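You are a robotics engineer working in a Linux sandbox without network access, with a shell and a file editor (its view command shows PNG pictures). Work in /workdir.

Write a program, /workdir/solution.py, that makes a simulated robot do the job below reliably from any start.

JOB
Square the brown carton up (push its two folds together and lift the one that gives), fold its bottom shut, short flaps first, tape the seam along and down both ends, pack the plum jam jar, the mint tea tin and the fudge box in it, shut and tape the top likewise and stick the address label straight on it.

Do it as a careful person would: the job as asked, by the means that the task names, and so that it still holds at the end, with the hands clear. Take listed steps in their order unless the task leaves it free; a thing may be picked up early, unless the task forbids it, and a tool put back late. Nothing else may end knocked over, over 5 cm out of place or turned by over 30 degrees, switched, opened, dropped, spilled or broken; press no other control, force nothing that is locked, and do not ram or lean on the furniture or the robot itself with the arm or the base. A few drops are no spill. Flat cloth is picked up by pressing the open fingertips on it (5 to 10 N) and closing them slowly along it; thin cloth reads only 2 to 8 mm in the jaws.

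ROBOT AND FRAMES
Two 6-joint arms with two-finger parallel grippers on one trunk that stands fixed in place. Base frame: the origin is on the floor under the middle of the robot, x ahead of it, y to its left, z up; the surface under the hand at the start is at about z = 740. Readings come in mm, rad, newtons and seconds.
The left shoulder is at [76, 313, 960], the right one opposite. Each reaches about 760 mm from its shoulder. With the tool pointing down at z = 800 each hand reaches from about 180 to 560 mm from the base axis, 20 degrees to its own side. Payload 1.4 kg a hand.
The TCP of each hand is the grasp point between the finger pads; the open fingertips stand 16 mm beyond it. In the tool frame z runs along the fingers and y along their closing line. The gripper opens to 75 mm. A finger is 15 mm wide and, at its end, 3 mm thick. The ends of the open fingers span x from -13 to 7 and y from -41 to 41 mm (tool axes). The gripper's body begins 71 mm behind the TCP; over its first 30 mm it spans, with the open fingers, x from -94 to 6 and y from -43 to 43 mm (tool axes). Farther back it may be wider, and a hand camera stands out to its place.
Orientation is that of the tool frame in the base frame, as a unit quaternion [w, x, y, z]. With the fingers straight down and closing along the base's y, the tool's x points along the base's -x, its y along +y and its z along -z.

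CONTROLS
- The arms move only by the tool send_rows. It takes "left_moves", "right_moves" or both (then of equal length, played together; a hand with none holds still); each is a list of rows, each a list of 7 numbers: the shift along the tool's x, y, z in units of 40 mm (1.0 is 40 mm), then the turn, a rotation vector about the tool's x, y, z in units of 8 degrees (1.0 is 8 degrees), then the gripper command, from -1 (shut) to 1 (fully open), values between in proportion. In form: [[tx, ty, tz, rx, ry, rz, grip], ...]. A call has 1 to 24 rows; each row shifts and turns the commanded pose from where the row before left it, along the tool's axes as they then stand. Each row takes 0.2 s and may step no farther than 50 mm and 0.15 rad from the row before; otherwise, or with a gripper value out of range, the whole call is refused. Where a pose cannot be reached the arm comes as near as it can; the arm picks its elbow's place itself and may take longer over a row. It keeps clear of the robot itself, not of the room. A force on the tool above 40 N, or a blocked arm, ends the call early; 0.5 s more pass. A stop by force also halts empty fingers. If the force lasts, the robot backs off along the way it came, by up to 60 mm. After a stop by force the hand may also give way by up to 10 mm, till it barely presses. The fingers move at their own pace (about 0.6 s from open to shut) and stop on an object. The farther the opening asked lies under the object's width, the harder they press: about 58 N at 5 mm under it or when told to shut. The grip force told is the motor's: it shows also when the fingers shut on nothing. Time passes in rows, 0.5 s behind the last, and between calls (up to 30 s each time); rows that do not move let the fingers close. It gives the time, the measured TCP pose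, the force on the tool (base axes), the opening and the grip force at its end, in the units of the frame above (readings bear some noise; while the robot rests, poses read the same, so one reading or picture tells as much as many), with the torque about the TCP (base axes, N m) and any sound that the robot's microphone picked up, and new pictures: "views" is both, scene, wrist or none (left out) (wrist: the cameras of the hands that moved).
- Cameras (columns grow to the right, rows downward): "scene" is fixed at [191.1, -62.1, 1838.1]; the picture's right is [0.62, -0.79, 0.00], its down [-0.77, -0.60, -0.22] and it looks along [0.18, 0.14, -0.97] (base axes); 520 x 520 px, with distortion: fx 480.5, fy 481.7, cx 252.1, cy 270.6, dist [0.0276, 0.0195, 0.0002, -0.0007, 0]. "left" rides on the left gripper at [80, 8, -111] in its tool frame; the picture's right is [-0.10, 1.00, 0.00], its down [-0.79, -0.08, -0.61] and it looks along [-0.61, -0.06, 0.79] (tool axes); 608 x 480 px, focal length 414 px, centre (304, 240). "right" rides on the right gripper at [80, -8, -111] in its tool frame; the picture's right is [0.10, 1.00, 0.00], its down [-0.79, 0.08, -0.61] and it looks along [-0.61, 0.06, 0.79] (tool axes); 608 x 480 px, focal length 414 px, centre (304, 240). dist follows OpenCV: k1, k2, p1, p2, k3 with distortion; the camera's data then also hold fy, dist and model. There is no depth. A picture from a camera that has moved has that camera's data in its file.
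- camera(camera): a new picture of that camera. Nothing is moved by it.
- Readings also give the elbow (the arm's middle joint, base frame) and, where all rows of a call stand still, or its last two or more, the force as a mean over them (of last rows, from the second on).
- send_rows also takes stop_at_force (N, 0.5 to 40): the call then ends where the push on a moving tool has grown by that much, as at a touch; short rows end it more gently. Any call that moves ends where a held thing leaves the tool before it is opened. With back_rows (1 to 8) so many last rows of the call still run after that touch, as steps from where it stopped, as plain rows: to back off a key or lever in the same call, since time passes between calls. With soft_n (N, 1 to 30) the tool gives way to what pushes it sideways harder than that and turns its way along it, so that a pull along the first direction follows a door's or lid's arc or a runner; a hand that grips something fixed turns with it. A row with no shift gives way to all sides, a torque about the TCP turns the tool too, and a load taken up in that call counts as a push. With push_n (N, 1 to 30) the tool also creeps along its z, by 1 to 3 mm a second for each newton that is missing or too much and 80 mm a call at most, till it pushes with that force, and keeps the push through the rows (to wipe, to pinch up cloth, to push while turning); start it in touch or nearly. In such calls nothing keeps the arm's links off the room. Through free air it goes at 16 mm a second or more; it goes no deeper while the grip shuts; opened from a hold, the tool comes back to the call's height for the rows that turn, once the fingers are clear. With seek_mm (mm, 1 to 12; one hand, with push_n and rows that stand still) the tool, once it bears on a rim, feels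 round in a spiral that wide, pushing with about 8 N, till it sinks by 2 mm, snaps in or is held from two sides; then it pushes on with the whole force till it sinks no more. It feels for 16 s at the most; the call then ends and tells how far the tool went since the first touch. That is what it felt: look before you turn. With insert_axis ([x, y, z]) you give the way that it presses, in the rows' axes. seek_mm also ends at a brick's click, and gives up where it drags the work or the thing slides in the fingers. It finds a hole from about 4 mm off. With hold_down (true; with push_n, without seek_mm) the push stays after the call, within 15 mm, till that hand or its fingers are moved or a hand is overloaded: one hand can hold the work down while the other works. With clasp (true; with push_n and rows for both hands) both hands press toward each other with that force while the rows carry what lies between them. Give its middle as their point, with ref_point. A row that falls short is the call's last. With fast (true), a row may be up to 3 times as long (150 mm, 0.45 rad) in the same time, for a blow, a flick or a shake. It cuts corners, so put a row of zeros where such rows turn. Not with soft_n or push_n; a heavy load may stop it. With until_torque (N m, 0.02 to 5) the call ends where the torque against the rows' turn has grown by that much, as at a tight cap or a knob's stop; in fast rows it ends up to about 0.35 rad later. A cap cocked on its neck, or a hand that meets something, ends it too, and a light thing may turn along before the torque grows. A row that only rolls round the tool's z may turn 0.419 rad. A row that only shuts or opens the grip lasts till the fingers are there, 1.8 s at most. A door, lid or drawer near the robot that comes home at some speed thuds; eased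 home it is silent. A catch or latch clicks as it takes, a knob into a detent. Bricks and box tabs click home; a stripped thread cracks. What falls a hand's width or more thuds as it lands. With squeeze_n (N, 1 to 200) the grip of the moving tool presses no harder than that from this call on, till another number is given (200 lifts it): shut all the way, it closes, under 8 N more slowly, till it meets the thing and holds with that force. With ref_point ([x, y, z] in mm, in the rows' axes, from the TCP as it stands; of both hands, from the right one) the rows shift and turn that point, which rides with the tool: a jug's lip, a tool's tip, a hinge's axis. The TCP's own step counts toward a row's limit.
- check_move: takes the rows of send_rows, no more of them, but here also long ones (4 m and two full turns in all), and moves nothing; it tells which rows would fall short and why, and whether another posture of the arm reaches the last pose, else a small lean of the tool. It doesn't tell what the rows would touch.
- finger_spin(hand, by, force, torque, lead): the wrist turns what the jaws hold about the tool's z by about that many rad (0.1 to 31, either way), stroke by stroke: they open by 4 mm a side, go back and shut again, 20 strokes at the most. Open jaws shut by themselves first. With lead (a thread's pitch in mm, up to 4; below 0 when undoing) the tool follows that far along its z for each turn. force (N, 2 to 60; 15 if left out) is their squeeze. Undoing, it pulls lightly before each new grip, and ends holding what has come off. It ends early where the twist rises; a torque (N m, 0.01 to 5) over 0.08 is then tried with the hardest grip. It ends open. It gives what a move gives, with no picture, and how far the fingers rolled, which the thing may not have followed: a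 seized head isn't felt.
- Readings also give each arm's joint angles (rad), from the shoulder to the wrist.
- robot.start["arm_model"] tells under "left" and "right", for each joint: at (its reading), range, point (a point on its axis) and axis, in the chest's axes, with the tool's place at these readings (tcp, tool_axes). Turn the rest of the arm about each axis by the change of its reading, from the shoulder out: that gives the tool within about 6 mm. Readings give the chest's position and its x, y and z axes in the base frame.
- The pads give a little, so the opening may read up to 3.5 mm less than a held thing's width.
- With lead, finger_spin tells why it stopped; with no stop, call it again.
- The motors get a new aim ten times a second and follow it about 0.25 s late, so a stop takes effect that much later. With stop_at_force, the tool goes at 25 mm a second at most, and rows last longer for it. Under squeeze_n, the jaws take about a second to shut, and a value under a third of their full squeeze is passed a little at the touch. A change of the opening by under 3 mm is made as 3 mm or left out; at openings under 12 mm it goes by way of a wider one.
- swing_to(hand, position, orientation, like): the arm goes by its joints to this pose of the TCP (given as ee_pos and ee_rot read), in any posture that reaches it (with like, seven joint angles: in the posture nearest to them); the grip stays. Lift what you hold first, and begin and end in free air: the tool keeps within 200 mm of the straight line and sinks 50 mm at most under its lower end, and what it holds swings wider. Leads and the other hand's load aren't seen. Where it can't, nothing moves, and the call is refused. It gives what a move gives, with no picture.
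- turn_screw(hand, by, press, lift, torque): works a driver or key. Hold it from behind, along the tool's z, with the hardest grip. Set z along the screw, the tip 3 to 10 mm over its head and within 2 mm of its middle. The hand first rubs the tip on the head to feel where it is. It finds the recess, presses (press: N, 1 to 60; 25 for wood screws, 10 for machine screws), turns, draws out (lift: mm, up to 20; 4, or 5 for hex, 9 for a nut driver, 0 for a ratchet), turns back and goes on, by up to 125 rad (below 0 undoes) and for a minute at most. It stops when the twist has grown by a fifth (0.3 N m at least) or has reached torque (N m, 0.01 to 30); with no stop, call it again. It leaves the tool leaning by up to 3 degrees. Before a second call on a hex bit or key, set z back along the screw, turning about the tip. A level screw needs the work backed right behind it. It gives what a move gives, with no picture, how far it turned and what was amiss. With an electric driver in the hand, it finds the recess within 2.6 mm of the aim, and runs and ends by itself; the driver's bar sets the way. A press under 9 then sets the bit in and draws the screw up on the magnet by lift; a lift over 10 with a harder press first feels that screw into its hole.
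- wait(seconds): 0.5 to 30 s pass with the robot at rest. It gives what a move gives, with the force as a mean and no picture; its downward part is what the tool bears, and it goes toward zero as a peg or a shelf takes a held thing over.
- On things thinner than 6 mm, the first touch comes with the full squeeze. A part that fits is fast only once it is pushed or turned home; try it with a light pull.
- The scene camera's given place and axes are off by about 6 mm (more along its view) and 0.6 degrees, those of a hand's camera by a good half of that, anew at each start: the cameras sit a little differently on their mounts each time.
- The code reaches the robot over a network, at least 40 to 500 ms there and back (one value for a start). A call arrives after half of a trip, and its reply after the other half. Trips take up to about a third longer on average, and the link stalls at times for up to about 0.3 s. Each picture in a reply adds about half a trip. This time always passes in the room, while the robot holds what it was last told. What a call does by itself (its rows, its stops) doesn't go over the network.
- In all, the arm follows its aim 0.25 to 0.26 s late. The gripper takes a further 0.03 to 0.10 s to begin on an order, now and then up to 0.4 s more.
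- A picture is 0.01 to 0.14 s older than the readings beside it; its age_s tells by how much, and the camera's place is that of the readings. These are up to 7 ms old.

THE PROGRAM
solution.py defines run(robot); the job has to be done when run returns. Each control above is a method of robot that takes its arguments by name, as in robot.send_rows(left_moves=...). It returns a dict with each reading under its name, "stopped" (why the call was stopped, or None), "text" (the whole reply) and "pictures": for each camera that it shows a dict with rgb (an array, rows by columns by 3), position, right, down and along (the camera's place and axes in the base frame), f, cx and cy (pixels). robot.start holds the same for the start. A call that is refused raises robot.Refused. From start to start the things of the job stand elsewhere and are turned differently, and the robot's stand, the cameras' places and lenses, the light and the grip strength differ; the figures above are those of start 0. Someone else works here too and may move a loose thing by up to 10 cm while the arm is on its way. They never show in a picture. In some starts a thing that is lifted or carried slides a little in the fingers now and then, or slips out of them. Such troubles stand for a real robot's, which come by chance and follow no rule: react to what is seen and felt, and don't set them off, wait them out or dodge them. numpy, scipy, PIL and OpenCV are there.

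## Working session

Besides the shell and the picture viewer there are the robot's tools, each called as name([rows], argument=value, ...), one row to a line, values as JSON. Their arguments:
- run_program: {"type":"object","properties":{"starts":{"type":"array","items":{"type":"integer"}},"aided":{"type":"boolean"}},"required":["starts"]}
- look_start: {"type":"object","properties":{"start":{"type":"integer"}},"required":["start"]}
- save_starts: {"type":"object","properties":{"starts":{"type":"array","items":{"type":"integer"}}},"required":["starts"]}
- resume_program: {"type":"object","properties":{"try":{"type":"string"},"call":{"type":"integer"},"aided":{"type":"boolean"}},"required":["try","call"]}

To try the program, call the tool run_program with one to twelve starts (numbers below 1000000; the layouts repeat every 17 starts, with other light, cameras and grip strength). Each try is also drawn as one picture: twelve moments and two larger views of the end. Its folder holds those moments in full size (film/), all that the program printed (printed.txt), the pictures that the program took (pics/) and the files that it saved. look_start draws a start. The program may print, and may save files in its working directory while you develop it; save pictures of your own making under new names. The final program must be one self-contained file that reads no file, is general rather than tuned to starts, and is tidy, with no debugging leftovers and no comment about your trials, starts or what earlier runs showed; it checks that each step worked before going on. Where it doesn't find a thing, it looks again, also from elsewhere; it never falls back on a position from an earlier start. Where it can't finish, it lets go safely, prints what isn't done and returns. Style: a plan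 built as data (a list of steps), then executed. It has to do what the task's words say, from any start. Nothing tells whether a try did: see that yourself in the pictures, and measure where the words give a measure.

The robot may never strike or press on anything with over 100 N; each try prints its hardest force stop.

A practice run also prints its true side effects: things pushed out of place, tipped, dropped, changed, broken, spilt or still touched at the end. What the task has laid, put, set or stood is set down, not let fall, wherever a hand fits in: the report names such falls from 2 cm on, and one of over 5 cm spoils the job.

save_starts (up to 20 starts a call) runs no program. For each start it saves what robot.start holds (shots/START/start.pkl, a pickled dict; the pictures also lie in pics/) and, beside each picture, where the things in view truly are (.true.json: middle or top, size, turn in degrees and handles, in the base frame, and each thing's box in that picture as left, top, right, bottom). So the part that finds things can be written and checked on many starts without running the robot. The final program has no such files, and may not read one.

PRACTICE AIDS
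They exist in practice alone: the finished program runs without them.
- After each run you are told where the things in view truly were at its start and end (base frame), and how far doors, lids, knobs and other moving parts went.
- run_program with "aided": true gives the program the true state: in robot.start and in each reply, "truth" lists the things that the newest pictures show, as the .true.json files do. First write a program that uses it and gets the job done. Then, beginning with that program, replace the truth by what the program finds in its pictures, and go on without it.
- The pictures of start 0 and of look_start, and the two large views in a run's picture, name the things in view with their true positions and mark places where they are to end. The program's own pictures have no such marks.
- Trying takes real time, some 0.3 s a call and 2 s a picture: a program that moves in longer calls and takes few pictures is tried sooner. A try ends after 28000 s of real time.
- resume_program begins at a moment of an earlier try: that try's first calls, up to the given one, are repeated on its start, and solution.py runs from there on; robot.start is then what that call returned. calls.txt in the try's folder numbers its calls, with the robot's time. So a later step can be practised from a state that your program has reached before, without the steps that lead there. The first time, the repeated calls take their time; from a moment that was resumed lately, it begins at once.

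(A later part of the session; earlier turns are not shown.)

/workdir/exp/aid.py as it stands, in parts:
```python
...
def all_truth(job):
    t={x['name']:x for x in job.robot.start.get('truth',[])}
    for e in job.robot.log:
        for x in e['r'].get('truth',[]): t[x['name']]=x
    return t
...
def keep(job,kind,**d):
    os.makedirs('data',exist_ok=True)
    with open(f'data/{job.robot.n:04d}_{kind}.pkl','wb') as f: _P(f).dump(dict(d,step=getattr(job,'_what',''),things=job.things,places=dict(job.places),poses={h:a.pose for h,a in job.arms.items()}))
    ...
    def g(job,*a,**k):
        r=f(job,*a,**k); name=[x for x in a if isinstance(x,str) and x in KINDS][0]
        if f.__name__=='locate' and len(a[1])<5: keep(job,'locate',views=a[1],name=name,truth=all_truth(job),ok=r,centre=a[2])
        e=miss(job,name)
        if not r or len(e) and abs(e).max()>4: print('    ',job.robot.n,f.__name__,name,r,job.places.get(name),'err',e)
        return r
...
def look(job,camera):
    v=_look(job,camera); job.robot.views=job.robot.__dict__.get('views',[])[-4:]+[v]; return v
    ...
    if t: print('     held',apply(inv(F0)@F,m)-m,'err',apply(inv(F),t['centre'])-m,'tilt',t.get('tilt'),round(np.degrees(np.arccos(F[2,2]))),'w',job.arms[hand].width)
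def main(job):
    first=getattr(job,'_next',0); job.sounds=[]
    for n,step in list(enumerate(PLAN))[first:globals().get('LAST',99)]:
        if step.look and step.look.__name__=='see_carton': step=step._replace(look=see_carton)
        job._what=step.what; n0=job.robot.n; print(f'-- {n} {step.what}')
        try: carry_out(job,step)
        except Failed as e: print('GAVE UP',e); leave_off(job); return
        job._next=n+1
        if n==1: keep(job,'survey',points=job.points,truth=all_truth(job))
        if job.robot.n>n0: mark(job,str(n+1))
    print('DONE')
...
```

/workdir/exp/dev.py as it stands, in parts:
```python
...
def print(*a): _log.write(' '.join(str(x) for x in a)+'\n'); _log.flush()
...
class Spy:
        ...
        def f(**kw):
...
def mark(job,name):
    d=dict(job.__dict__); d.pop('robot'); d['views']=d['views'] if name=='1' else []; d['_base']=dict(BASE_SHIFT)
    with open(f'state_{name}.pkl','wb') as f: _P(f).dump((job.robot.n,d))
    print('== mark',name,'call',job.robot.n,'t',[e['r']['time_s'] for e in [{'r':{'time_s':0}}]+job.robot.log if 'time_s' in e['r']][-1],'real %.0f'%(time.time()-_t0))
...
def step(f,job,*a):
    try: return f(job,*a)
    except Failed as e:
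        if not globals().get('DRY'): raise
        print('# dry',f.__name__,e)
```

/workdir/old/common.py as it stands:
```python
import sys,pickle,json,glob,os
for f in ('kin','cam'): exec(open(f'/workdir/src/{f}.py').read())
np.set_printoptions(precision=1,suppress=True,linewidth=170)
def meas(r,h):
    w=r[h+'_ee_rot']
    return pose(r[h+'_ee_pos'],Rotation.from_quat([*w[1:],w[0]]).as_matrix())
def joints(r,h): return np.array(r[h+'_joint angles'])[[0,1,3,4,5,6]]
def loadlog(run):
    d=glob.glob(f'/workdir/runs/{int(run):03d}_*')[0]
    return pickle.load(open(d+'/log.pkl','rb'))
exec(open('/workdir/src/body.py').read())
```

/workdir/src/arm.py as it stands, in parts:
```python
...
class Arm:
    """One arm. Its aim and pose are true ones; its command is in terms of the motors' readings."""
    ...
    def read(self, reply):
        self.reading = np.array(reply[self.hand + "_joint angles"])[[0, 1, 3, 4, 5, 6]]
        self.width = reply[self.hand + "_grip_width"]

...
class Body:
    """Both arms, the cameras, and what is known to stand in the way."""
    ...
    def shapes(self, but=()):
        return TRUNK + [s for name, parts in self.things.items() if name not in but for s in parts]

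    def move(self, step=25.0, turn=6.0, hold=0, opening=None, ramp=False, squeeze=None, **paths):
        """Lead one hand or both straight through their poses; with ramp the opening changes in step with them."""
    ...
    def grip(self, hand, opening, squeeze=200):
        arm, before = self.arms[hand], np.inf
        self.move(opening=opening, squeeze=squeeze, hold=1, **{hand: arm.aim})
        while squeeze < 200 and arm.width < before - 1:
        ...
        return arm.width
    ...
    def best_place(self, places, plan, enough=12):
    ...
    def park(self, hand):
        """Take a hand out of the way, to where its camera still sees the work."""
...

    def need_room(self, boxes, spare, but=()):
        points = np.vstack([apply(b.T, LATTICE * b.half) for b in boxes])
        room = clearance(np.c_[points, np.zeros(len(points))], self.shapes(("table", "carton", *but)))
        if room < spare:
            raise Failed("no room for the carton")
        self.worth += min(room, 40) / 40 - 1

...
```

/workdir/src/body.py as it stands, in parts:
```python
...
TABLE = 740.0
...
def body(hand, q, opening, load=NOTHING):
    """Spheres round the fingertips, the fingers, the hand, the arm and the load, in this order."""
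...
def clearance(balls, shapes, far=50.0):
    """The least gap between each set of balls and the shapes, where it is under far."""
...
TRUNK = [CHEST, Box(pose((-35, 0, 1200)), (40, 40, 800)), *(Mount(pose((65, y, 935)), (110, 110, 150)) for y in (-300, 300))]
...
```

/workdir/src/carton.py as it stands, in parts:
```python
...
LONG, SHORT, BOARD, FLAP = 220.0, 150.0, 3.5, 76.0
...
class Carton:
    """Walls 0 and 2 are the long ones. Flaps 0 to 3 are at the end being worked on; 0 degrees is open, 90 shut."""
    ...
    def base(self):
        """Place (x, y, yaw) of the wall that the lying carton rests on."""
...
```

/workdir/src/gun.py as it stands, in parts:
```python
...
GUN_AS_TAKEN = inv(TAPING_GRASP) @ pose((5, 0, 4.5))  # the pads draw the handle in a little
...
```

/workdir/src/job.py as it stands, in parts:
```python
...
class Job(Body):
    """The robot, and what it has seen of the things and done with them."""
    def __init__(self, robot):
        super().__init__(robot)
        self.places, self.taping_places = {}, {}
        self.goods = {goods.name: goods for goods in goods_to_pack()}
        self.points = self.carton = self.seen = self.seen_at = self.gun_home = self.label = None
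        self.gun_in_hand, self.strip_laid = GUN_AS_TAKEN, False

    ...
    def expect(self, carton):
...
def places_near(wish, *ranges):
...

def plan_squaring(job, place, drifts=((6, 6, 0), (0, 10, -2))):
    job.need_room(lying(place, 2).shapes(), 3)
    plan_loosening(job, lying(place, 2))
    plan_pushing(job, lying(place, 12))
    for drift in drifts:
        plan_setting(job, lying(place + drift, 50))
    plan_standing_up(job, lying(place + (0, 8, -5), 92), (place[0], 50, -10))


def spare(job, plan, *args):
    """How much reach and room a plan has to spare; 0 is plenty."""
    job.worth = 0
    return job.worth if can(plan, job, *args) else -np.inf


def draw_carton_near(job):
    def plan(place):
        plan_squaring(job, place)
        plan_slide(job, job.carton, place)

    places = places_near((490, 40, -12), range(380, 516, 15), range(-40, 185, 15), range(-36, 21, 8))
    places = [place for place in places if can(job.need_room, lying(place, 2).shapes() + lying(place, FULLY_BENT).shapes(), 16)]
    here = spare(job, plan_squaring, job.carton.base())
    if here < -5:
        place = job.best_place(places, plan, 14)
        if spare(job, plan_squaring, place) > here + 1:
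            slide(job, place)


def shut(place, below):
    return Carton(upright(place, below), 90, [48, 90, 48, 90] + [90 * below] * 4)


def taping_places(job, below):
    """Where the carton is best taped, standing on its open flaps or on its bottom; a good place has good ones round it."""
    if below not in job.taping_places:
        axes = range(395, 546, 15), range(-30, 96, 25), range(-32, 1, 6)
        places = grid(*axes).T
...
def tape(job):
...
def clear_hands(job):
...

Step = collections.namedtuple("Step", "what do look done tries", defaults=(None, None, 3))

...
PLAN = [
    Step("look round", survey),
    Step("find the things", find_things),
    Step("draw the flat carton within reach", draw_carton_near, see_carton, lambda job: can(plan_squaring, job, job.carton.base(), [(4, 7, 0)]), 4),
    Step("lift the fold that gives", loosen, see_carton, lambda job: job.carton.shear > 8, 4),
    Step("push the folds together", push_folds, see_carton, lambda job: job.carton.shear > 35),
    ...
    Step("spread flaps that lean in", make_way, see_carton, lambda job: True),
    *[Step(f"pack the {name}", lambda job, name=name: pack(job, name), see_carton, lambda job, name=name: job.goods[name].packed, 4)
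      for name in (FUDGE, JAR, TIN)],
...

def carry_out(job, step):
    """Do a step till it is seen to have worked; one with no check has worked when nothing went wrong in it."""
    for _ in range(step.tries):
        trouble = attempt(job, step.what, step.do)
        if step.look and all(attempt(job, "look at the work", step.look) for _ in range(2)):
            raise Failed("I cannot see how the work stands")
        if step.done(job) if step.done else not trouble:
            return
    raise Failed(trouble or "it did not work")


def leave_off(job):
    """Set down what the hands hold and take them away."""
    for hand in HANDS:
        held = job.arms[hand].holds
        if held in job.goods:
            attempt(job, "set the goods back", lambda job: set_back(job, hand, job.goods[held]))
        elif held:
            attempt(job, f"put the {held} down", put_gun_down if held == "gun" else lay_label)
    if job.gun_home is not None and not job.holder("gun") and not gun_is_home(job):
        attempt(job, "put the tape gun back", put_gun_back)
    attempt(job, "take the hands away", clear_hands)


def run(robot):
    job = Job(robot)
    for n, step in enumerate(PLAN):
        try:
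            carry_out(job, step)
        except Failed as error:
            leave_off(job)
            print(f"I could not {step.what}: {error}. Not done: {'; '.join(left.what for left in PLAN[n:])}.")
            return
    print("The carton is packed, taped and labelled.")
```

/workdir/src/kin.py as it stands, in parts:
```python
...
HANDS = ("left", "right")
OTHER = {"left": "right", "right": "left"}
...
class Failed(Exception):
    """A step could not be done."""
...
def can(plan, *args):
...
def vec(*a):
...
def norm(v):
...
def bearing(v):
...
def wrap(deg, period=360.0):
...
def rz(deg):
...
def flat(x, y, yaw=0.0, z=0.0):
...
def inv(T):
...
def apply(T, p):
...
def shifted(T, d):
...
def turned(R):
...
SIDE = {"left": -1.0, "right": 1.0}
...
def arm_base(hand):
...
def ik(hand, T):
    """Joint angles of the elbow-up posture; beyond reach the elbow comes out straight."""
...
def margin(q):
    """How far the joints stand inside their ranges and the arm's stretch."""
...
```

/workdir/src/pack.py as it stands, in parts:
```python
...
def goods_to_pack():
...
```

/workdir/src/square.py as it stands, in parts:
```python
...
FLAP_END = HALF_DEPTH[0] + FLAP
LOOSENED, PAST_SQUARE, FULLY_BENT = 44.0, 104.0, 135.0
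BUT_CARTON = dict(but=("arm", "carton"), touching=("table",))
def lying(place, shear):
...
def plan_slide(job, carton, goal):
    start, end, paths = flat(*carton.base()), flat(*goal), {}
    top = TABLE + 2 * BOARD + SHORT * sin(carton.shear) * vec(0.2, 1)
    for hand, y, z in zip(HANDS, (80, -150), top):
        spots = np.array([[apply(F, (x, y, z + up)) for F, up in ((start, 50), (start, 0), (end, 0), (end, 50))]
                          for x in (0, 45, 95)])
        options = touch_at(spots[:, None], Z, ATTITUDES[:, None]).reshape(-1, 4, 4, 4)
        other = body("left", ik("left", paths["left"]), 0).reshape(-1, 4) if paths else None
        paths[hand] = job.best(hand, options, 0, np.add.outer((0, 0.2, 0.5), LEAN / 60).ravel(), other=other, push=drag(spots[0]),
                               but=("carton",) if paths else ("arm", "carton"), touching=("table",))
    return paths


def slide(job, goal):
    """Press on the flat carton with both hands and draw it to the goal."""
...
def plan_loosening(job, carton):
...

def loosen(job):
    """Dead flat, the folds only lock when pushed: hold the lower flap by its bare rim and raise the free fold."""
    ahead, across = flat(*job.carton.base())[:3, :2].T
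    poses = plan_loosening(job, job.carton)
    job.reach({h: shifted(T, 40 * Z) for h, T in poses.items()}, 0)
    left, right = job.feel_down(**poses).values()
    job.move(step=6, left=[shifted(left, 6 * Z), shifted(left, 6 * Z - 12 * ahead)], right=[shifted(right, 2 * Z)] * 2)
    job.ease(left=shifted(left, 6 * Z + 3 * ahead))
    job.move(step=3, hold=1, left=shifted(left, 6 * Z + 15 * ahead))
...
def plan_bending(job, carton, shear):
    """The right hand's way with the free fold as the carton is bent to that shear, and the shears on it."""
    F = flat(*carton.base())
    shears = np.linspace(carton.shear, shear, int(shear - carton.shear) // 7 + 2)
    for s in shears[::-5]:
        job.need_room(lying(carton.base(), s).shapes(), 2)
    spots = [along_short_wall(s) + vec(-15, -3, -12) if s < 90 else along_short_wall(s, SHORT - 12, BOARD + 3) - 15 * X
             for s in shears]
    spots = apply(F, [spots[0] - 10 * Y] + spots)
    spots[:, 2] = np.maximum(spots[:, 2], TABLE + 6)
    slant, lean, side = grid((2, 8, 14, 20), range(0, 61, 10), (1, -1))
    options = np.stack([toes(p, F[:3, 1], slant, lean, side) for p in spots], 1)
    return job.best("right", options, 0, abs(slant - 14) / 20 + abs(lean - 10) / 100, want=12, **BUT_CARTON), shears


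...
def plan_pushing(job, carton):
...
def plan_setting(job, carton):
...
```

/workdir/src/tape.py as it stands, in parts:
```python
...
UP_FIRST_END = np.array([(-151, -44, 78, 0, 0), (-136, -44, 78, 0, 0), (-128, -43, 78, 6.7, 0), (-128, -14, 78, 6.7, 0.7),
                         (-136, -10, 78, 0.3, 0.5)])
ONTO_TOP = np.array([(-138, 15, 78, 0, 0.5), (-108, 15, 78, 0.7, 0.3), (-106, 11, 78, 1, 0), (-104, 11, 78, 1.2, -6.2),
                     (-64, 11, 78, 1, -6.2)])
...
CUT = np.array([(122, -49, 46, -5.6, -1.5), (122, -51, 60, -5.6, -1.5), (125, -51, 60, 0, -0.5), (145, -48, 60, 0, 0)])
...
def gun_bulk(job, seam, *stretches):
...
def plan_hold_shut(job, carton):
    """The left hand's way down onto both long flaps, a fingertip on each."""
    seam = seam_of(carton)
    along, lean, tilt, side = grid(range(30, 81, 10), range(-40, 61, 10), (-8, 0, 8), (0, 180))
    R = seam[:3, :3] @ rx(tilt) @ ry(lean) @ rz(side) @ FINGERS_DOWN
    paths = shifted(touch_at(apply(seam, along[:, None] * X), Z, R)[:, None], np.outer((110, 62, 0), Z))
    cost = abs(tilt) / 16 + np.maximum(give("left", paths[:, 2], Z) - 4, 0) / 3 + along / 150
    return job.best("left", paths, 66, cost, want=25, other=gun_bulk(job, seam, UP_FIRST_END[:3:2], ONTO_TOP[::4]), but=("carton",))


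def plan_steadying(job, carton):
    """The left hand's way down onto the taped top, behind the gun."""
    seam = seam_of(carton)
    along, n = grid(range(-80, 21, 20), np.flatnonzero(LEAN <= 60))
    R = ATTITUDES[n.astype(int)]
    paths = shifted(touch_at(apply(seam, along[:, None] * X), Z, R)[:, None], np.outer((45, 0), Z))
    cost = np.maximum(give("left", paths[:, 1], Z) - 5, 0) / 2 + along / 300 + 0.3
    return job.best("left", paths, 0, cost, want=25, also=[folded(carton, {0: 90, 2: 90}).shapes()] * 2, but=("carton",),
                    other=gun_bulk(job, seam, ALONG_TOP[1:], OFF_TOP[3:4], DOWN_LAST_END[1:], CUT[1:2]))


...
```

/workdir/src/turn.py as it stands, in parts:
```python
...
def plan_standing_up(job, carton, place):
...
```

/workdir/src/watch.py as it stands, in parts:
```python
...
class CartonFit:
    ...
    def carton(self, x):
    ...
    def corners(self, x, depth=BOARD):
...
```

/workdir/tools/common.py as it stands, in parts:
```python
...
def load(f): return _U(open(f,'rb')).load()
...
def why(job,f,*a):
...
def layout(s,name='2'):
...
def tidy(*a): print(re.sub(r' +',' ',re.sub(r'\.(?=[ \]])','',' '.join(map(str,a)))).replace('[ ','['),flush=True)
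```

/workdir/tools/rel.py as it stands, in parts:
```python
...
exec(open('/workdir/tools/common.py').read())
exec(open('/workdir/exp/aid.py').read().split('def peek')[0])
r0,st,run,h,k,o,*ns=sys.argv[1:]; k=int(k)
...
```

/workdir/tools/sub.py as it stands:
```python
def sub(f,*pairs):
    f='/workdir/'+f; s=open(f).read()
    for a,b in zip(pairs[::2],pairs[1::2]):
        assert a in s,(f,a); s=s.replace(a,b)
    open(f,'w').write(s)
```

```bash
cd /workdir; cat > tools/sim.py <<'E'
# planning-only run of the whole chain against a robot that goes where it is told:  tools/par tools/sim.py '[(layout,seed),..]'
exec(open('/workdir/tools/common.py').read())
import traceback
class Fake:
    class Refused(Exception): pass
DRIFT={'draw':((3,1,1),(6,5,4)),'lift':((5,1,0),(3,4,1)),'push':((0,5,-1),(2,1,1)),'set the':((2,3,-1),(5,8,3)),'stand':((9,-3,0),(6,2,1)),'far short':((4,-2,0),(4,2,1)),
       "bottom's second":((0,0,0),(3,22,2)),'turn':((0,0,0),(4,2,3)),'bring':((0,0,0),(4,4,2))}
def call(job,name,**a):
    job.moves+=name!='camera'; job.calls+=1
    for h,arm in job.arms.items():
        arm.reading=(np.delete(a['like'],2) if name=='swing_to' and a['hand']==h else ik(h,arm.aim)-arm.offset); arm.width=arm.width if arm.holds else arm.opening
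    job.sounds+=['rip']; return dict(stopped=None,text='')
Body.call=call
_rows=Arm.rows
def rows(arm,aims,op):
    q=ik(arm.hand,np.array(aims)); c=clearance(body(arm.hand,q,op[-1]),TRUNK).min(); m=margin(q-arm.offset).min()
    if c<2 or m<0.02:
        fr=[f.name for f in traceback.extract_stack() if f.name not in('rows','move','<dictcomp>','ease')][-1]; J.notes.append(f'{J.n}:{fr} tr{c:.0f} m{m:.2f}')
    return _rows(arm,aims,op)
Arm.rows=rows
def grasp(job,hand,a,b,what,*r,**k): job.grip(hand,0); job.arms[hand].holds=what; job.arms[hand].width=(a+b)/2; job.things.pop(what,None)
Body.grasp=grasp; Body.look=lambda job,c:None; Arm.learn=lambda *a:None
def feel_down(job,**p): job.move(**p); return p
Body.feel_down=feel_down
def locate(*a): return True
def see_near(*a): return True
def fit_held(views,T,F,*a): return F
_see_held=see_held
def see_held(job,hand,F,middle,yaws,edges,solid):
    n=0
    for yaw in yaws: n+=can(job.look_at,OTHER[hand],apply(F,middle),290,yaw,25)
    if not n: job.notes.append(f'{job.n}:no held view')
    job.park(OTHER[hand]); return inv(job.arms[hand].pose)@F
_loosen=loosen
def sim_loosen(job):
    try: _loosen(job)
    except Failed as e:
        if 'rim' not in str(e): raise
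    job.expect(lying(job.carton.base(),14))
def sim_see(job):
    if job.seen is job.carton and job.seen_at==job.moves: return
    clear_hands(job); c=job.carton; m,s=next((v for k,v in DRIFT.items() if k in job.what),((0,0,0),(1.5,1.5,.7))); d=job.noise.normal(m,s)
    if abs(c.T[2,1])>.5: c=lying(c.base()+d,c.shear+job.noise.normal(0,1)*(c.shear>5))
    else: c=Carton(shifted(flat(*c.T[:2,3])@turned(rz(d[2]))@flat(*-c.T[:2,3])@c.T,d*(1,1,0)),c.shear-6*('stand' in job.what),c.flaps+np.r_[job.noise.normal(0,1.5,4),0,0,0,0])
    job.expect(c); middle=corners(c).mean(0)
    n=sum(can(job.look_at,h,middle,430,bearing(middle-arm_base(h))+15*SIDE[h],55) for h in HANDS if not job.arms[h].holds)
    if not n: job.notes.append(f'{job.n}:no view')
    job.seen,job.seen_at=job.carton,job.moves
look_names=('see_carton','see_tape'); see_carton=sim_see
def attempt(job,what,action):
    try: action(job)
    except Failed as e:
        tb=[t.name for t in traceback.extract_tb(e.__traceback__) if t.name not in('<lambda>','attempt','best','best_of','best_place')]
        note=f'{job.n}:!{">".join(tb[-2:])} {str(e)[:32]}'
        if note not in job.notes: job.notes.append(note)
        for h in HANDS: can(job.back_off,h)
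        return str(e)
def simulate(s,seed,first=2,last=99,job=None):
    global J
    J=job=job or layout(s); job.robot=Fake; job.notes=[]; job.calls=0; job.noise=np.random.default_rng(seed+100*s); job.sounds=[]; t=time.time(); job.at={}
    job.goods={g.name:g for g in goods_to_pack()}; job.taping_places={}; job.gun_in_hand=GUN_AS_TAKEN; job.gun_home=job.places['gun']; job.seen=job.carton; job.seen_at=-1
    for k,v in Job.__dict__.get('fresh',lambda j:{})(job).items(): setattr(job,k,v)
    def wrap_(n,st):
        def do(job):
            job.n,job.what=n,st.what; job.at[n]=job.carton; (sim_loosen if st.do is _loosen else st.do)(job)
        return st._replace(do=do,look=sim_see if st.look and st.look.__name__ in look_names else st.look)
    try: carry_out(job,[wrap_(n,st) for n,st in enumerate(PLAN)][first:last]); end='ok'
    except Failed as e: end=f'FAILED {job.n}'
    c=job.carton
    tidy(f'L{s}/{seed}',end,f'{time.time()-t:.0f}s',*(['at',c.base().round() if abs(c.T[2,1])>.5 else np.r_[c.T[:2,3],wrap(bearing(c.T[:,1])-90,180)].round()] if end!='ok' else []),'; '.join(dict.fromkeys(job.notes)))
    return job
if __name__=='__main__':
    for a in eval(sys.argv[1]):
        try: simulate(*(a if isinstance(a,tuple) else (a,0)))
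        except Exception: print(a,traceback.format_exc()[-500:])
E
python3 - <<'E'
exec(open('/workdir/tools/sub.py').read())
s=open('/workdir/src/job.py').read()
a=s.index('def carry_out(job, step):'); b=s.index('def leave_off(job):')
s=s[:a]+'''def works(job, step):
    """Try a step and look at the outcome; one with no check has worked when nothing went wrong in it."""
    job.trouble = attempt(job, step.what, step.do)
    if step.look and all(attempt(job, "look at the work", step.look) for _ in range(2)):
        raise Failed("I cannot see how the work stands")
    return step.done(job) if step.done else not job.trouble


def carry_out(job, steps):
    """Do each step till it is seen to have worked; where a failure has undone the steps before, go back to them."""
    n, failures = 0, collections.Counter()
    while n < len(steps):
        job.left = steps[n:]
        if works(job, steps[n]):
            n += 1
            continue
        failures[n] += 1
        if failures[n] == TRIES:
            raise Failed(job.trouble or "it did not work")
        while n and steps[n - 1].done and not steps[n - 1].done(job):
            n -= 1


'''+s[b:]
a=s.index('def run(robot):')
s=s[:a]+'''def run(robot):
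    job = Job(robot)
    try:
        carry_out(job, PLAN)
        print("The carton is packed, taped and labelled.")
    except Failed as error:
        leave_off(job)
        print(f"I could not {job.left[0].what}: {error}. Not done: {'; '.join(step.what for step in job.left)}.")
'''
s=s.replace('Step = collections.namedtuple("Step", "what do look done tries", defaults=(None, None, 3))','Step = collections.namedtuple("Step", "what do look done", defaults=(None, None))\nTRIES = 5')
s=s.replace('[(4, 7, 0)]), 4),','[(4, 7, 0)])),').replace('job.carton.shear > 8, 4)','job.carton.shear > 8)').replace('job.goods[name].packed, 4)','job.goods[name].packed)')
s=s.replace('self.gun_home = self.label = None','self.gun_home = self.label = self.trouble = self.left = None')
open('/workdir/src/job.py','w').write(s)
s=open('/workdir/exp/aid.py').read()
a=s.index('def main(job):')
s=s[:a]+'''def works(job,step):
    n=[p.what for p in PLAN].index(step.what); n=[k for k,p in enumerate(PLAN) if p is step][0]
    if step.look and step.look.__name__=='see_carton': step=step._replace(look=see_carton)
    job._what=step.what; n0=job.robot.n; print(f'-- {n} {step.what}')
    ok=_works(job,step)
    if ok:
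        job._next=n+1
        if n==1: keep(job,'survey',points=job.points,truth=all_truth(job))
        if job.robot.n>n0: mark(job,str(n+1))
    return ok
def main(job):
    job.sounds=[]
    try: carry_out(job,PLAN[getattr(job,'_next',0):globals().get('LAST',99)]); print('DONE')
    except Failed as e: print('GAVE UP',e); leave_off(job); print('LEFT OFF',job.left[0].what,e)
JOB=Job
'''
s=s.replace('def works(job,step):\n    n=[p.what for p in PLAN].index(step.what); ','_works=works\ndef works(job,step):\n    ')
open('/workdir/exp/aid.py','w').write(s)
sub('/workdir/exp/dev.py',"d.pop('robot');","d.pop('robot'); d.pop('left',0);")
E
tools/par tools/sim.py '[7,0]'
```

```text
L7/0 ok 51s 
L0/0 ok 50s 27:brace tr-6 m0.79; 27:tape_seam tr1 m0.80Traceback (most recent call last):
  File "<stdin>", line 62, in <module>
  File "<string>", line 2, in sub
FileNotFoundError: [Errno 2] No such file or directory: '/workdir//workdir/exp/dev.py'
```

```bash
cd /workdir; python3 - <<'E'
exec(open('/workdir/tools/sub.py').read())
sub('exp/dev.py',"d.pop('robot');","d.pop('robot'); d.pop('left',0);")
E
tools/par tools/sim.py '[1,2,3,4,5,6,8,9,10,12,14,15,16,(7,1)]' | cut -c1-330
```

```text
L1/0 ok 52s 27:brace tr-9 m0.71; 27:brace tr-9 m0.70; 27:tape_seam tr1 m0.71
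L3/0 ok 62s 27:brace tr-2 m0.67; 27:brace tr-2 m0.66
L5/0 ok 57s 
L8/0 ok 61s 27:brace tr1 m0.71; 27:brace tr-0 m0.70
L10/0 ok 83s 27:brace tr1 m0.81
L14/0 ok 73s 27:brace tr1 m0.64
L16/0 ok 64s 27:brace tr-2 m0.69; 27:brace tr-3 m0.67
L2/0 ok 55s 
L4/0 ok 109s 27:brace tr-8 m0.73; 27:brace tr-7 m0.71
L6/0 ok 61s 27:brace tr1 m0.68
L9/0 ok 63s 27:brace tr-2 m0.66; 27:brace tr-1 m0.65
L12/0 ok 76s 
L15/0 FAILED 2 16s at [360 122 -11] 2:!do>draw_carton_near no room or reach for the hands
L7/1 FAILED 4 9s at [514 51 -24] 4:!plan_bending>need_room no room for the carton
```

```bash
cd /workdir; cat > /tmp/a.py <<'E'
exec(open('/workdir/tools/common.py').read())
job=layout(15); 
for yaw in eval(sys.argv[1]):
  print('yaw',yaw,'room loosen push set', {k:tuple(v.round().astype(int).tolist()) for k,v in job.places.items() if k in('leaflet','tray','feeder')} if yaw==-28 else '')
  for x in range(440,475,15):
    print(x,' | '.join(''.join((why(job,job.__class__.need_room,lying(p,2).shapes()+lying(p,135).shapes(),12),why(job,plan_loosening,lying(p,2)),why(job,plan_pushing,lying(p,12)),why(job,plan_setting,lying(p+(4,7,0),52)))) for y in range(60,160,22) for p in [vec(x,y,yaw)]))
E
tools/par /tmp/a.py '[-28,-20,-12,-4]'
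```

```text
yaw -28 room loosen push set {'leaflet': (673, 18, -8), 'tray': (382, 383, -59), 'feeder': (349, -257, -7)}
440  roo loo-2.8-5.0 |  roo-3.9-2.2-4.9 |  roo-1.8-3.1 roo |  roo-1.6 roo roo |  roo-1.2 roo roo
455  roo-3.5 roo roo |  roo-2.6-3.0 roo |  roo-1.5-3.0-5.5 |  roo-1.1 roo roo |  roo-0.5 roo roo
470  roo-1.6 roo roo |  roo-1.4 roo roo |  roo-1.1 roo roo |  roo-0.7 roo roo |  roo-0.3 roo roo
yaw -12 room loosen push set 
440  roo-3.8 ben-3.5 | -0.5-3.0-1.2-4.2 |  roo-1.8-1.9 set |  roo-1.3 roo roo |  roo-1.1 roo roo
455  roo loo ben-4.1 | -0.5 loo-3.6-4.1 |  roo-2.5-2.5-5.3 |  roo-1.4 roo roo |  roo-1.2 roo roo
470  roo loo ben-4.4 |  roo loo-4.8-4.2 |  roo-2.5-2.5-4.4 |  roo-1.4 roo roo |  roo-1.1 roo roo
yaw -20 room loosen push set 
440  roo-2.5-1.8-5.0 |  roo-2.3-1.5-5.6 |  roo-1.7 roo roo |  roo-1.4 roo roo |  roo-1.2 roo roo
455  roo-2.0-3.1-5.0 |  roo-1.6-2.4-5.0 |  roo-1.2-2.5-5.3 |  roo-1.2 roo roo |  roo-1.1 roo roo
470  roo-3.0 roo roo |  roo-1.7 roo roo |  roo-1.2-3.5 roo |  roo-1.1 roo roo |  roo-0.9 roo roo
yaw -4 room loosen push set 
440  roo loo ben-3.1 | -0.3 loo ben-3.2 | -0.6 loo-1.3-4.3 |  roo-3.0-3.1-5.5 |  roo-1.7 pus roo
455  roo loo ben-3.6 | -0.5 loo ben-3.3 | -0.6 loo-1.7-3.6 |  roo-3.2-3.0-4.8 |  roo-1.4 roo roo
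470  roo loo ben-4.5 |  roo loo ben-4.3 |  roo loo-2.8-4.2 |  roo loo-2.9 roo |  roo-1.1 roo roo
```

```bash
cd /workdir; cat > /tmp/a.py <<'E'
exec(open('/workdir/tools/common.py').read())
for f in sorted(glob.glob('runs/09[67]_*/data/*carton.pkl')):
    d=load(f)
    if d['step'].startswith('draw'): tidy(f[6:8],f[14:17],d['seen'].base().round(),'asked',(d['expected'].base()-d['seen'].base()).round(),'err',(d['found'].base()-d['expected'].base()).round())
E
python3 /tmp/a.py; grep slide runs/097_start148/trace.txt | head -4; grep slide runs/097_start141/trace.txt | head -4
```

```text
96 119 [375 7 -8] asked [95 -47 -20] err [-3 7 3]
96 120 [369 35 12] asked [56 30 -32] err [4 -4 -1]
96 121 [459 68 20] asked [-34 -18 -40] err [16 -4 1]
96 123 [397 93 -2] asked [13 2 -18] err [11 -1 -2]
96 123 [421 94 -22] asked [-11 1 2] err [4 -0 -1]
96 127 [377 93 15] asked [48 -28 -35] err [7 -9 -1]
96 128 [353 100 -0] asked [87 10 -20] err [3 4 0]
96 133 [315 165 -9] asked [95 -40 -3] err [-0 3 -2]
97 136 [375 6 -7] asked [80 -46 -21] err [4 3 -1]
97 137 [375 33 11] asked [80 32 -31] err [1 -4 -4]
97 138 [461 70 20] asked [9 -20 -32] err [9 0 1]
97 140 [398 93 -2] asked [27 17 -2] err [-4 -4 -2]
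97 144 [377 90 15] asked [93 -25 -43] err [-16 -3 4]
97 146 [445 53 -3] asked [25 -18 -9] err [3 0 -2]
97 148 [476 88 8] asked [-21 -23 -36] err [24 11 22]
97 148 [479 76 -6] asked [-24 -11 -22] err [21 13 21]
97 148 [476 78 -7] asked [-21 -13 -21] err [17 14 21]
97 148 [472 79 -7] asked [-17 -14 -21] err [16 14 21]
97 150 [314 163 -9] asked [111 -53 5] err [-8 5 -2]
97 151 [353 111 -20] asked [87 -31 8] err [1 2 -1]
97 152 [448 -5 -2] asked [37 40 -18] err [2 -4 -3]
63 slide:1176 t151 l [478.6 147.5 749.6] F[ 2. -3.5 -6. ] w0 r [421.3 -66.3 753.7] F[-3.5 -0.5 -4.9] w0
64 slide:1176 t152 l [485.1 140.2 750.3] F[ 1.7 -3.5 -5.4] w0 r [397. -67.1 753.5] F[-3.4 -0.6 -4.4] w0
65 slide:1177 t155 l [487. 137.1 794.4] F[ 0.2 -0.6 0.6] w0 r [391.2 -76.8 798.6] F[-0.7 0.9 2.1] w0
77 slide:1176 t196 l [494.4 144.6 749.5] F[ 1.1 -2.9 -4.5] w0 r [395.5 -57.5 754. ] F[-4.3 0.5 -4.6] w0
```

```bash
cd /workdir; python3 - <<'E'
exec(open('/workdir/tools/sub.py').read())
s=open('src/job.py').read()
a=s.index('def plan_squaring'); b=s.index('def spare(')
s=s[:a]+'''def plan_squaring(job, place, drifts=((10, 5, 0), (4, 10, -2))):
    """All that is done to the lying carton; it creeps a little meanwhile."""
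    if job.carton.shear < LOOSE:
        plan_loosening(job, lying(place, 2))
    plan_pushing(job, lying(place + (6, 0, 0), 12))
    for drift in drifts:
        plan_setting(job, lying(place + drift, 50))
    plan_standing_up(job, lying(place + (4, 8, -5), 92), (place[0], 50, -10))


def lies_well(job):
    return can(plan_squaring, job, job.carton.base(), [(6, 6, 0)])


'''+s[b:]
a=s.index('def draw_carton_near'); b=s.index('def shut(')
s=s[:a]+'''def draw_carton_near(job):
    def plan(place):
        plan_slide(job, job.carton, place)
        plan_squaring(job, place)

    def roomy(place):
        return can(job.need_room, lying(place, 2).shapes() + lying(place, FULLY_BENT).shapes(), 4)

    here = spare(job, plan_squaring, job.carton.base())
    if here < -7:
        places = places_near((485, 45, -12), range(380, 516, 15), range(-40, 185, 11), range(-36, 21, 8))
        place = job.best_place(filter(roomy, places), plan, 16)
        if spare(job, plan_squaring, place) > here + 1.5:
            slide(job, place)


def make_loose(job):
    if job.carton.shear < LOOSE:
        loosen(job)


'''+s[b:]
s=s.replace('lambda job: can(plan_squaring, job, job.carton.base(), [(4, 7, 0)])),','lies_well),')
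s=s.replace('Step("lift the fold that gives", loosen, see_carton, lambda job: job.carton.shear > 8),','Step("lift the fold that gives", make_loose, see_carton, lambda job: job.carton.shear > 35 or job.carton.shear >= LOOSE and lies_well(job)),')
open('src/job.py','w').write(s)
sub('src/square.py','LOOSENED, PAST_SQUARE, FULLY_BENT = 44.0, 104.0, 135.0','LOOSE, LOOSENED, PAST_SQUARE, FULLY_BENT = 8.0, 44.0, 104.0, 135.0',
'''    top = TABLE + 2 * BOARD''','''    for share in (0.25, 0.5, 0.75):
        job.need_room(lying(carton.base() * (1 - share) + goal * share, 2).shapes(), 0, 0.3)
    job.worth -= norm((goal - carton.base()) / (400, 400, 80))
    top = TABLE + 2 * BOARD''','job.need_room(lying(carton.base(), s).shapes(), 2)','job.need_room(lying(carton.base(), s).shapes(), -5, 5 / len(shears))')
sub('src/arm.py','def need_room(self, boxes, spare, but=()):','def need_room(self, boxes, spare, weight=1.0):','self.shapes(("table", "carton", *but))','self.shapes(("table", "carton"))',
'self.worth += min(room, 40) / 40 - 1','self.worth += weight * (min(room, 40) / 40 - 1)')
sub('src/tape.py','other=gun_bulk(job, seam, UP_FIRST_END[:3:2], ONTO_TOP[::4]), but=("carton",))','other=gun_bulk(job, seam, UP_FIRST_END[:3:2], ONTO_TOP[::4]), but=("carton",),\n                    push=np.outer((0, 0, 1), -3 * seam[:3, 0] - 13 * Z))',
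'DOWN_LAST_END[1:], CUT[1:2]))','DOWN_LAST_END[1:], CUT[1:2]), push=np.outer((0, 1), 1.5 * seam[:3, 0] - 13 * Z))')
E
grep -n "need_room(.*but" src/*.py; sed -n '/^class Box/,/^class Cyl/p' src/body.py | grep -A8 "def distances"; tools/par tools/sim.py '[(15,0,2,7),(15,1,2,7),(15,2,2,7),(7,1,2,7),(12,0,2,7),(4,0,2,7),(14,0,2,7),(6,0,2,7),1,(4,1)]' | cut -c1-330
```

```text
    def distances(self, balls):
        """The gap to each ball; here the balls stand in columns."""
        d = self.beyond(balls[:3])
        return np.sqrt(np.sum(np.maximum(d, 0) ** 2, 0)) + np.minimum(d.max(0), 0) - balls[3]

    def crossings(self, start, d):
        return np.sort([(-self.half - start) / d, (self.half - start) / d], 0)

    def hides(self, points, eye):
L15/0 FAILED 3 48s at [457 100 -23] 3:!make_loose>loosen the fingertip missed the lower f
L15/2 FAILED 3 27s at [474 116 -16] 3:!make_loose>loosen the fingertip missed the lower f
L12/0 FAILED 3 19s at [531 113 -14] 3:!make_loose>loosen the fingertip missed the lower f
L14/0 FAILED 3 26s at [468 138 0] 3:!make_loose>loosen the fingertip missed the lower f
L1/0 FAILED 3 16s at [471 76 -6] 3:!make_loose>loosen the fingertip missed the lower f
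L15/1 FAILED 3 24s at [474 117 -20] 3:!make_loose>loosen the fingertip missed the lower f
L7/1 FAILED 3 19s at [538 76 2] 3:!make_loose>loosen the fingertip missed the lower f
L4/0 FAILED 3 42s at [459 105 -3] 3:!make_loose>loosen the fingertip missed the lower f
L6/0 FAILED 3 22s at [500 63 -41] 3:!make_loose>loosen the fingertip missed the lower f
L4/1 FAILED 3 38s at [457 105 -3] 3:!make_loose>loosen the fingertip missed the lower f
```

```bash
cd /workdir; python3 - <<'E'
exec(open('/workdir/tools/sub.py').read())
sub('tools/sim.py','(sim_loosen if st.do is _loosen else st.do)(job)','st.do(job)','def sim_loosen(job):','def loosen(job):')
E
tools/par tools/sim.py '[(15,0,2,7),(15,1,2,7),(15,2,2,7),(7,1,2,7),(12,0,2,7),(4,0,2,7),(14,0,2,7),(6,0,2,7),1,(4,1)]' | cut -c1-330
```

```text
L15/0 ok 31s 
L15/2 ok 31s 
L12/0 ok 30s 
L14/0 ok 35s 
L1/0 ok 50s 27:brace tr-9 m0.71; 27:brace tr-9 m0.70; 27:tape_seam tr1 m0.71
L15/1 ok 32s 
L7/1 ok 26s 
L4/0 ok 59s 
L6/0 ok 28s 
L4/1 ok 69s 27:brace tr-4 m0.67; 27:brace tr-3 m0.66
```

```bash
cd /workdir; for s in 138 144 152; do echo "# $s"; grep -v "^== mark" runs/097_start$s/out.txt | sed -n '/^-- 17/,$p' | grep -v "^--" | cut -c1-125 | tr -s ' ' | grep -vE "^ [0-9]+ \[[-0-9 ]*\] y[-0-9]* sh[0-9]* \[[-0-9 ]*\]( \| err [0-5] .*)?$" | head -22; done; cat > tools/endpic.py <<'E'
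import sys,glob,cv2,numpy as np
T=[]
for r in sys.argv[1:]:
    n,s=r.split('_'); P=sorted(glob.glob(f'/workdir/runs/{int(n):03d}_start{s}/pics/*t.png'),key=lambda f:int(f.split('/')[-1].split('_')[0]))
    T.append(np.hstack([cv2.imread(f)[0:330,90:520] for f in P[-2:]]))
while len(T)%2: T.append(0*T[0])
cv2.imwrite('/tmp/o.png',np.vstack([np.hstack(T[i:i+2]) for i in range(0,len(T),2)]))
E
python3 tools/endpic.py 97_140 97_146
```

```text
# 138
trouble as I spread flaps that lean in: no room or reach for the right hand
 399 locate fudge box False [425. 250. -40.] err [-4. 0. 5.]
 403 locate fudge box False [425. 250. -40.] err [-4. 0. 5.]
 405 locate fudge box False [425. 250. -40.] err [-4. 0. 5.]
 408 locate fudge box False [425. 250. -40.] err [-4. 0. 5.]
 411 locate fudge box False [425. 250. -40.] err [-4. 0. 5.]
 413 locate fudge box False [425. 250. -40.] err [-4. 0. 5.]
 415 locate fudge box False [425. 250. -40.] err [-4. 0. 5.]
 418 locate fudge box False [425. 250. -40.] err [-4. 0. 5.]
 420 locate fudge box False [425. 250. -40.] err [-4. 0. 5.]
 422 locate fudge box False [425. 250. -40.] err [-4. 0. 5.]
trouble as I pack the fudge box: the fudge box is not to be found
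 430 [444 46 798] y-14 sh91 [7 1 4 0] | err 6 1° sh1 fl[ 6 1 4 -1]
 436 locate fudge box False [425. 250. -40.] err [-4. 0. 5.]
 440 locate fudge box False [425. 250. -40.] err [-4. 0. 5.]
 442 locate fudge box False [425. 250. -40.] err [-4. 0. 5.]
 445 locate fudge box False [425. 250. -40.] err [-4. 0. 5.]
 448 locate fudge box False [425. 250. -40.] err [-4. 0. 5.]
 450 locate fudge box False [425. 250. -40.] err [-4. 0. 5.]
 452 locate fudge box False [425. 250. -40.] err [-4. 0. 5.]
 455 locate fudge box False [425. 250. -40.] err [-4. 0. 5.]
 457 locate fudge box False [425. 250. -40.] err [-4. 0. 5.]
# 144
 held [3.4 0.6 1.4] err [-1.8 -0.6 -2.8] tilt 16 16 w 43.5
trouble as I pack the fudge box: the fudge box met something on its way into the carton
 held [ 1.7 -1.3 0.2] err [-1.7 -1. -1.1] tilt 15 15 w 43.4
trouble as I pack the fudge box: the fudge box met something on its way into the carton
 held [-0.2 0.2 -0.4] err [-2.3 -0.9 -1.2] tilt 15 16 w 43.4
 fudge box [ 6.4 2.5 -27.6] tilt 0
 472 locate plum jam jar True [610.6 450.5 0. ] err [-5.4 0.5 -0. ]
 474 see_near plum jam jar True [601.1 449.8 -0. ] err [-14.9 -0.2 -0. ]
 476 see_near plum jam jar True [602.2 450.1 -0. ] err [-13.8 0.1 -0. ]
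 held [11.6 1.8 -1.4] err [ 1. -4. -1.9] tilt 14 14 w 49.0
 plum jam jar [ 84.4 42.6 -13.6] tilt 0
 512 locate mint tea tin True [579.3 354.3 -0. ] err [-3.7 4.3 -0. ]
 514 see_near mint tea tin False [579.3 354.3 -0. ] err [-3.7 4.3 -0. ]
 521 see_near mint tea tin False [579.2 354. 0. ] err [-3.8 4. -0. ]
 528 see_near mint tea tin False [579.3 353.9 0. ] err [-3.7 3.9 -0. ]
trouble as I pack the mint tea tin: the mint tea tin does not stay in its place
 547 locate mint tea tin True [579.2 354.1 0. ] err [-3.8 4.1 -0. ]
 549 see_near mint tea tin True [577.8 353.7 0. ] err [-5.2 3.7 -0. ]
 held [ 1.3 -1.6 0.5] err [ 0.4 1.1 -7.1] tilt 9 8 w 50.2
 mint tea tin [ 84.4 -28.5 -12.6] tilt 0
 STOP 604 stopped in row 4 (left hand): the held thing left the tool; the commanded pose is now the measured one
 STOP 624 stopped in row 4 (right hand): the held thing left the tool; the commanded pose is now the measured one
# 152
 held [-2.1 1.7 2.3] err [ 0.2 -2.2 -2.7] tilt 19 18 w 43.3
trouble as I pack the fudge box: no room or reach for the left hand
trouble as I pack the fudge box: no room or reach for the left hand
trouble as I pack the fudge box: no room or reach for the left hand
trouble as I pack the fudge box: no room or reach for the left hand
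GAVE UP no room or reach for the left hand
 414 see_near gun True [ 360.7 -598.3 35.7] err [5.7 4.7 0.7]
 416 see_near gun True [ 361.4 -597.7 35.8] err [6.4 5.3 0.8]
```

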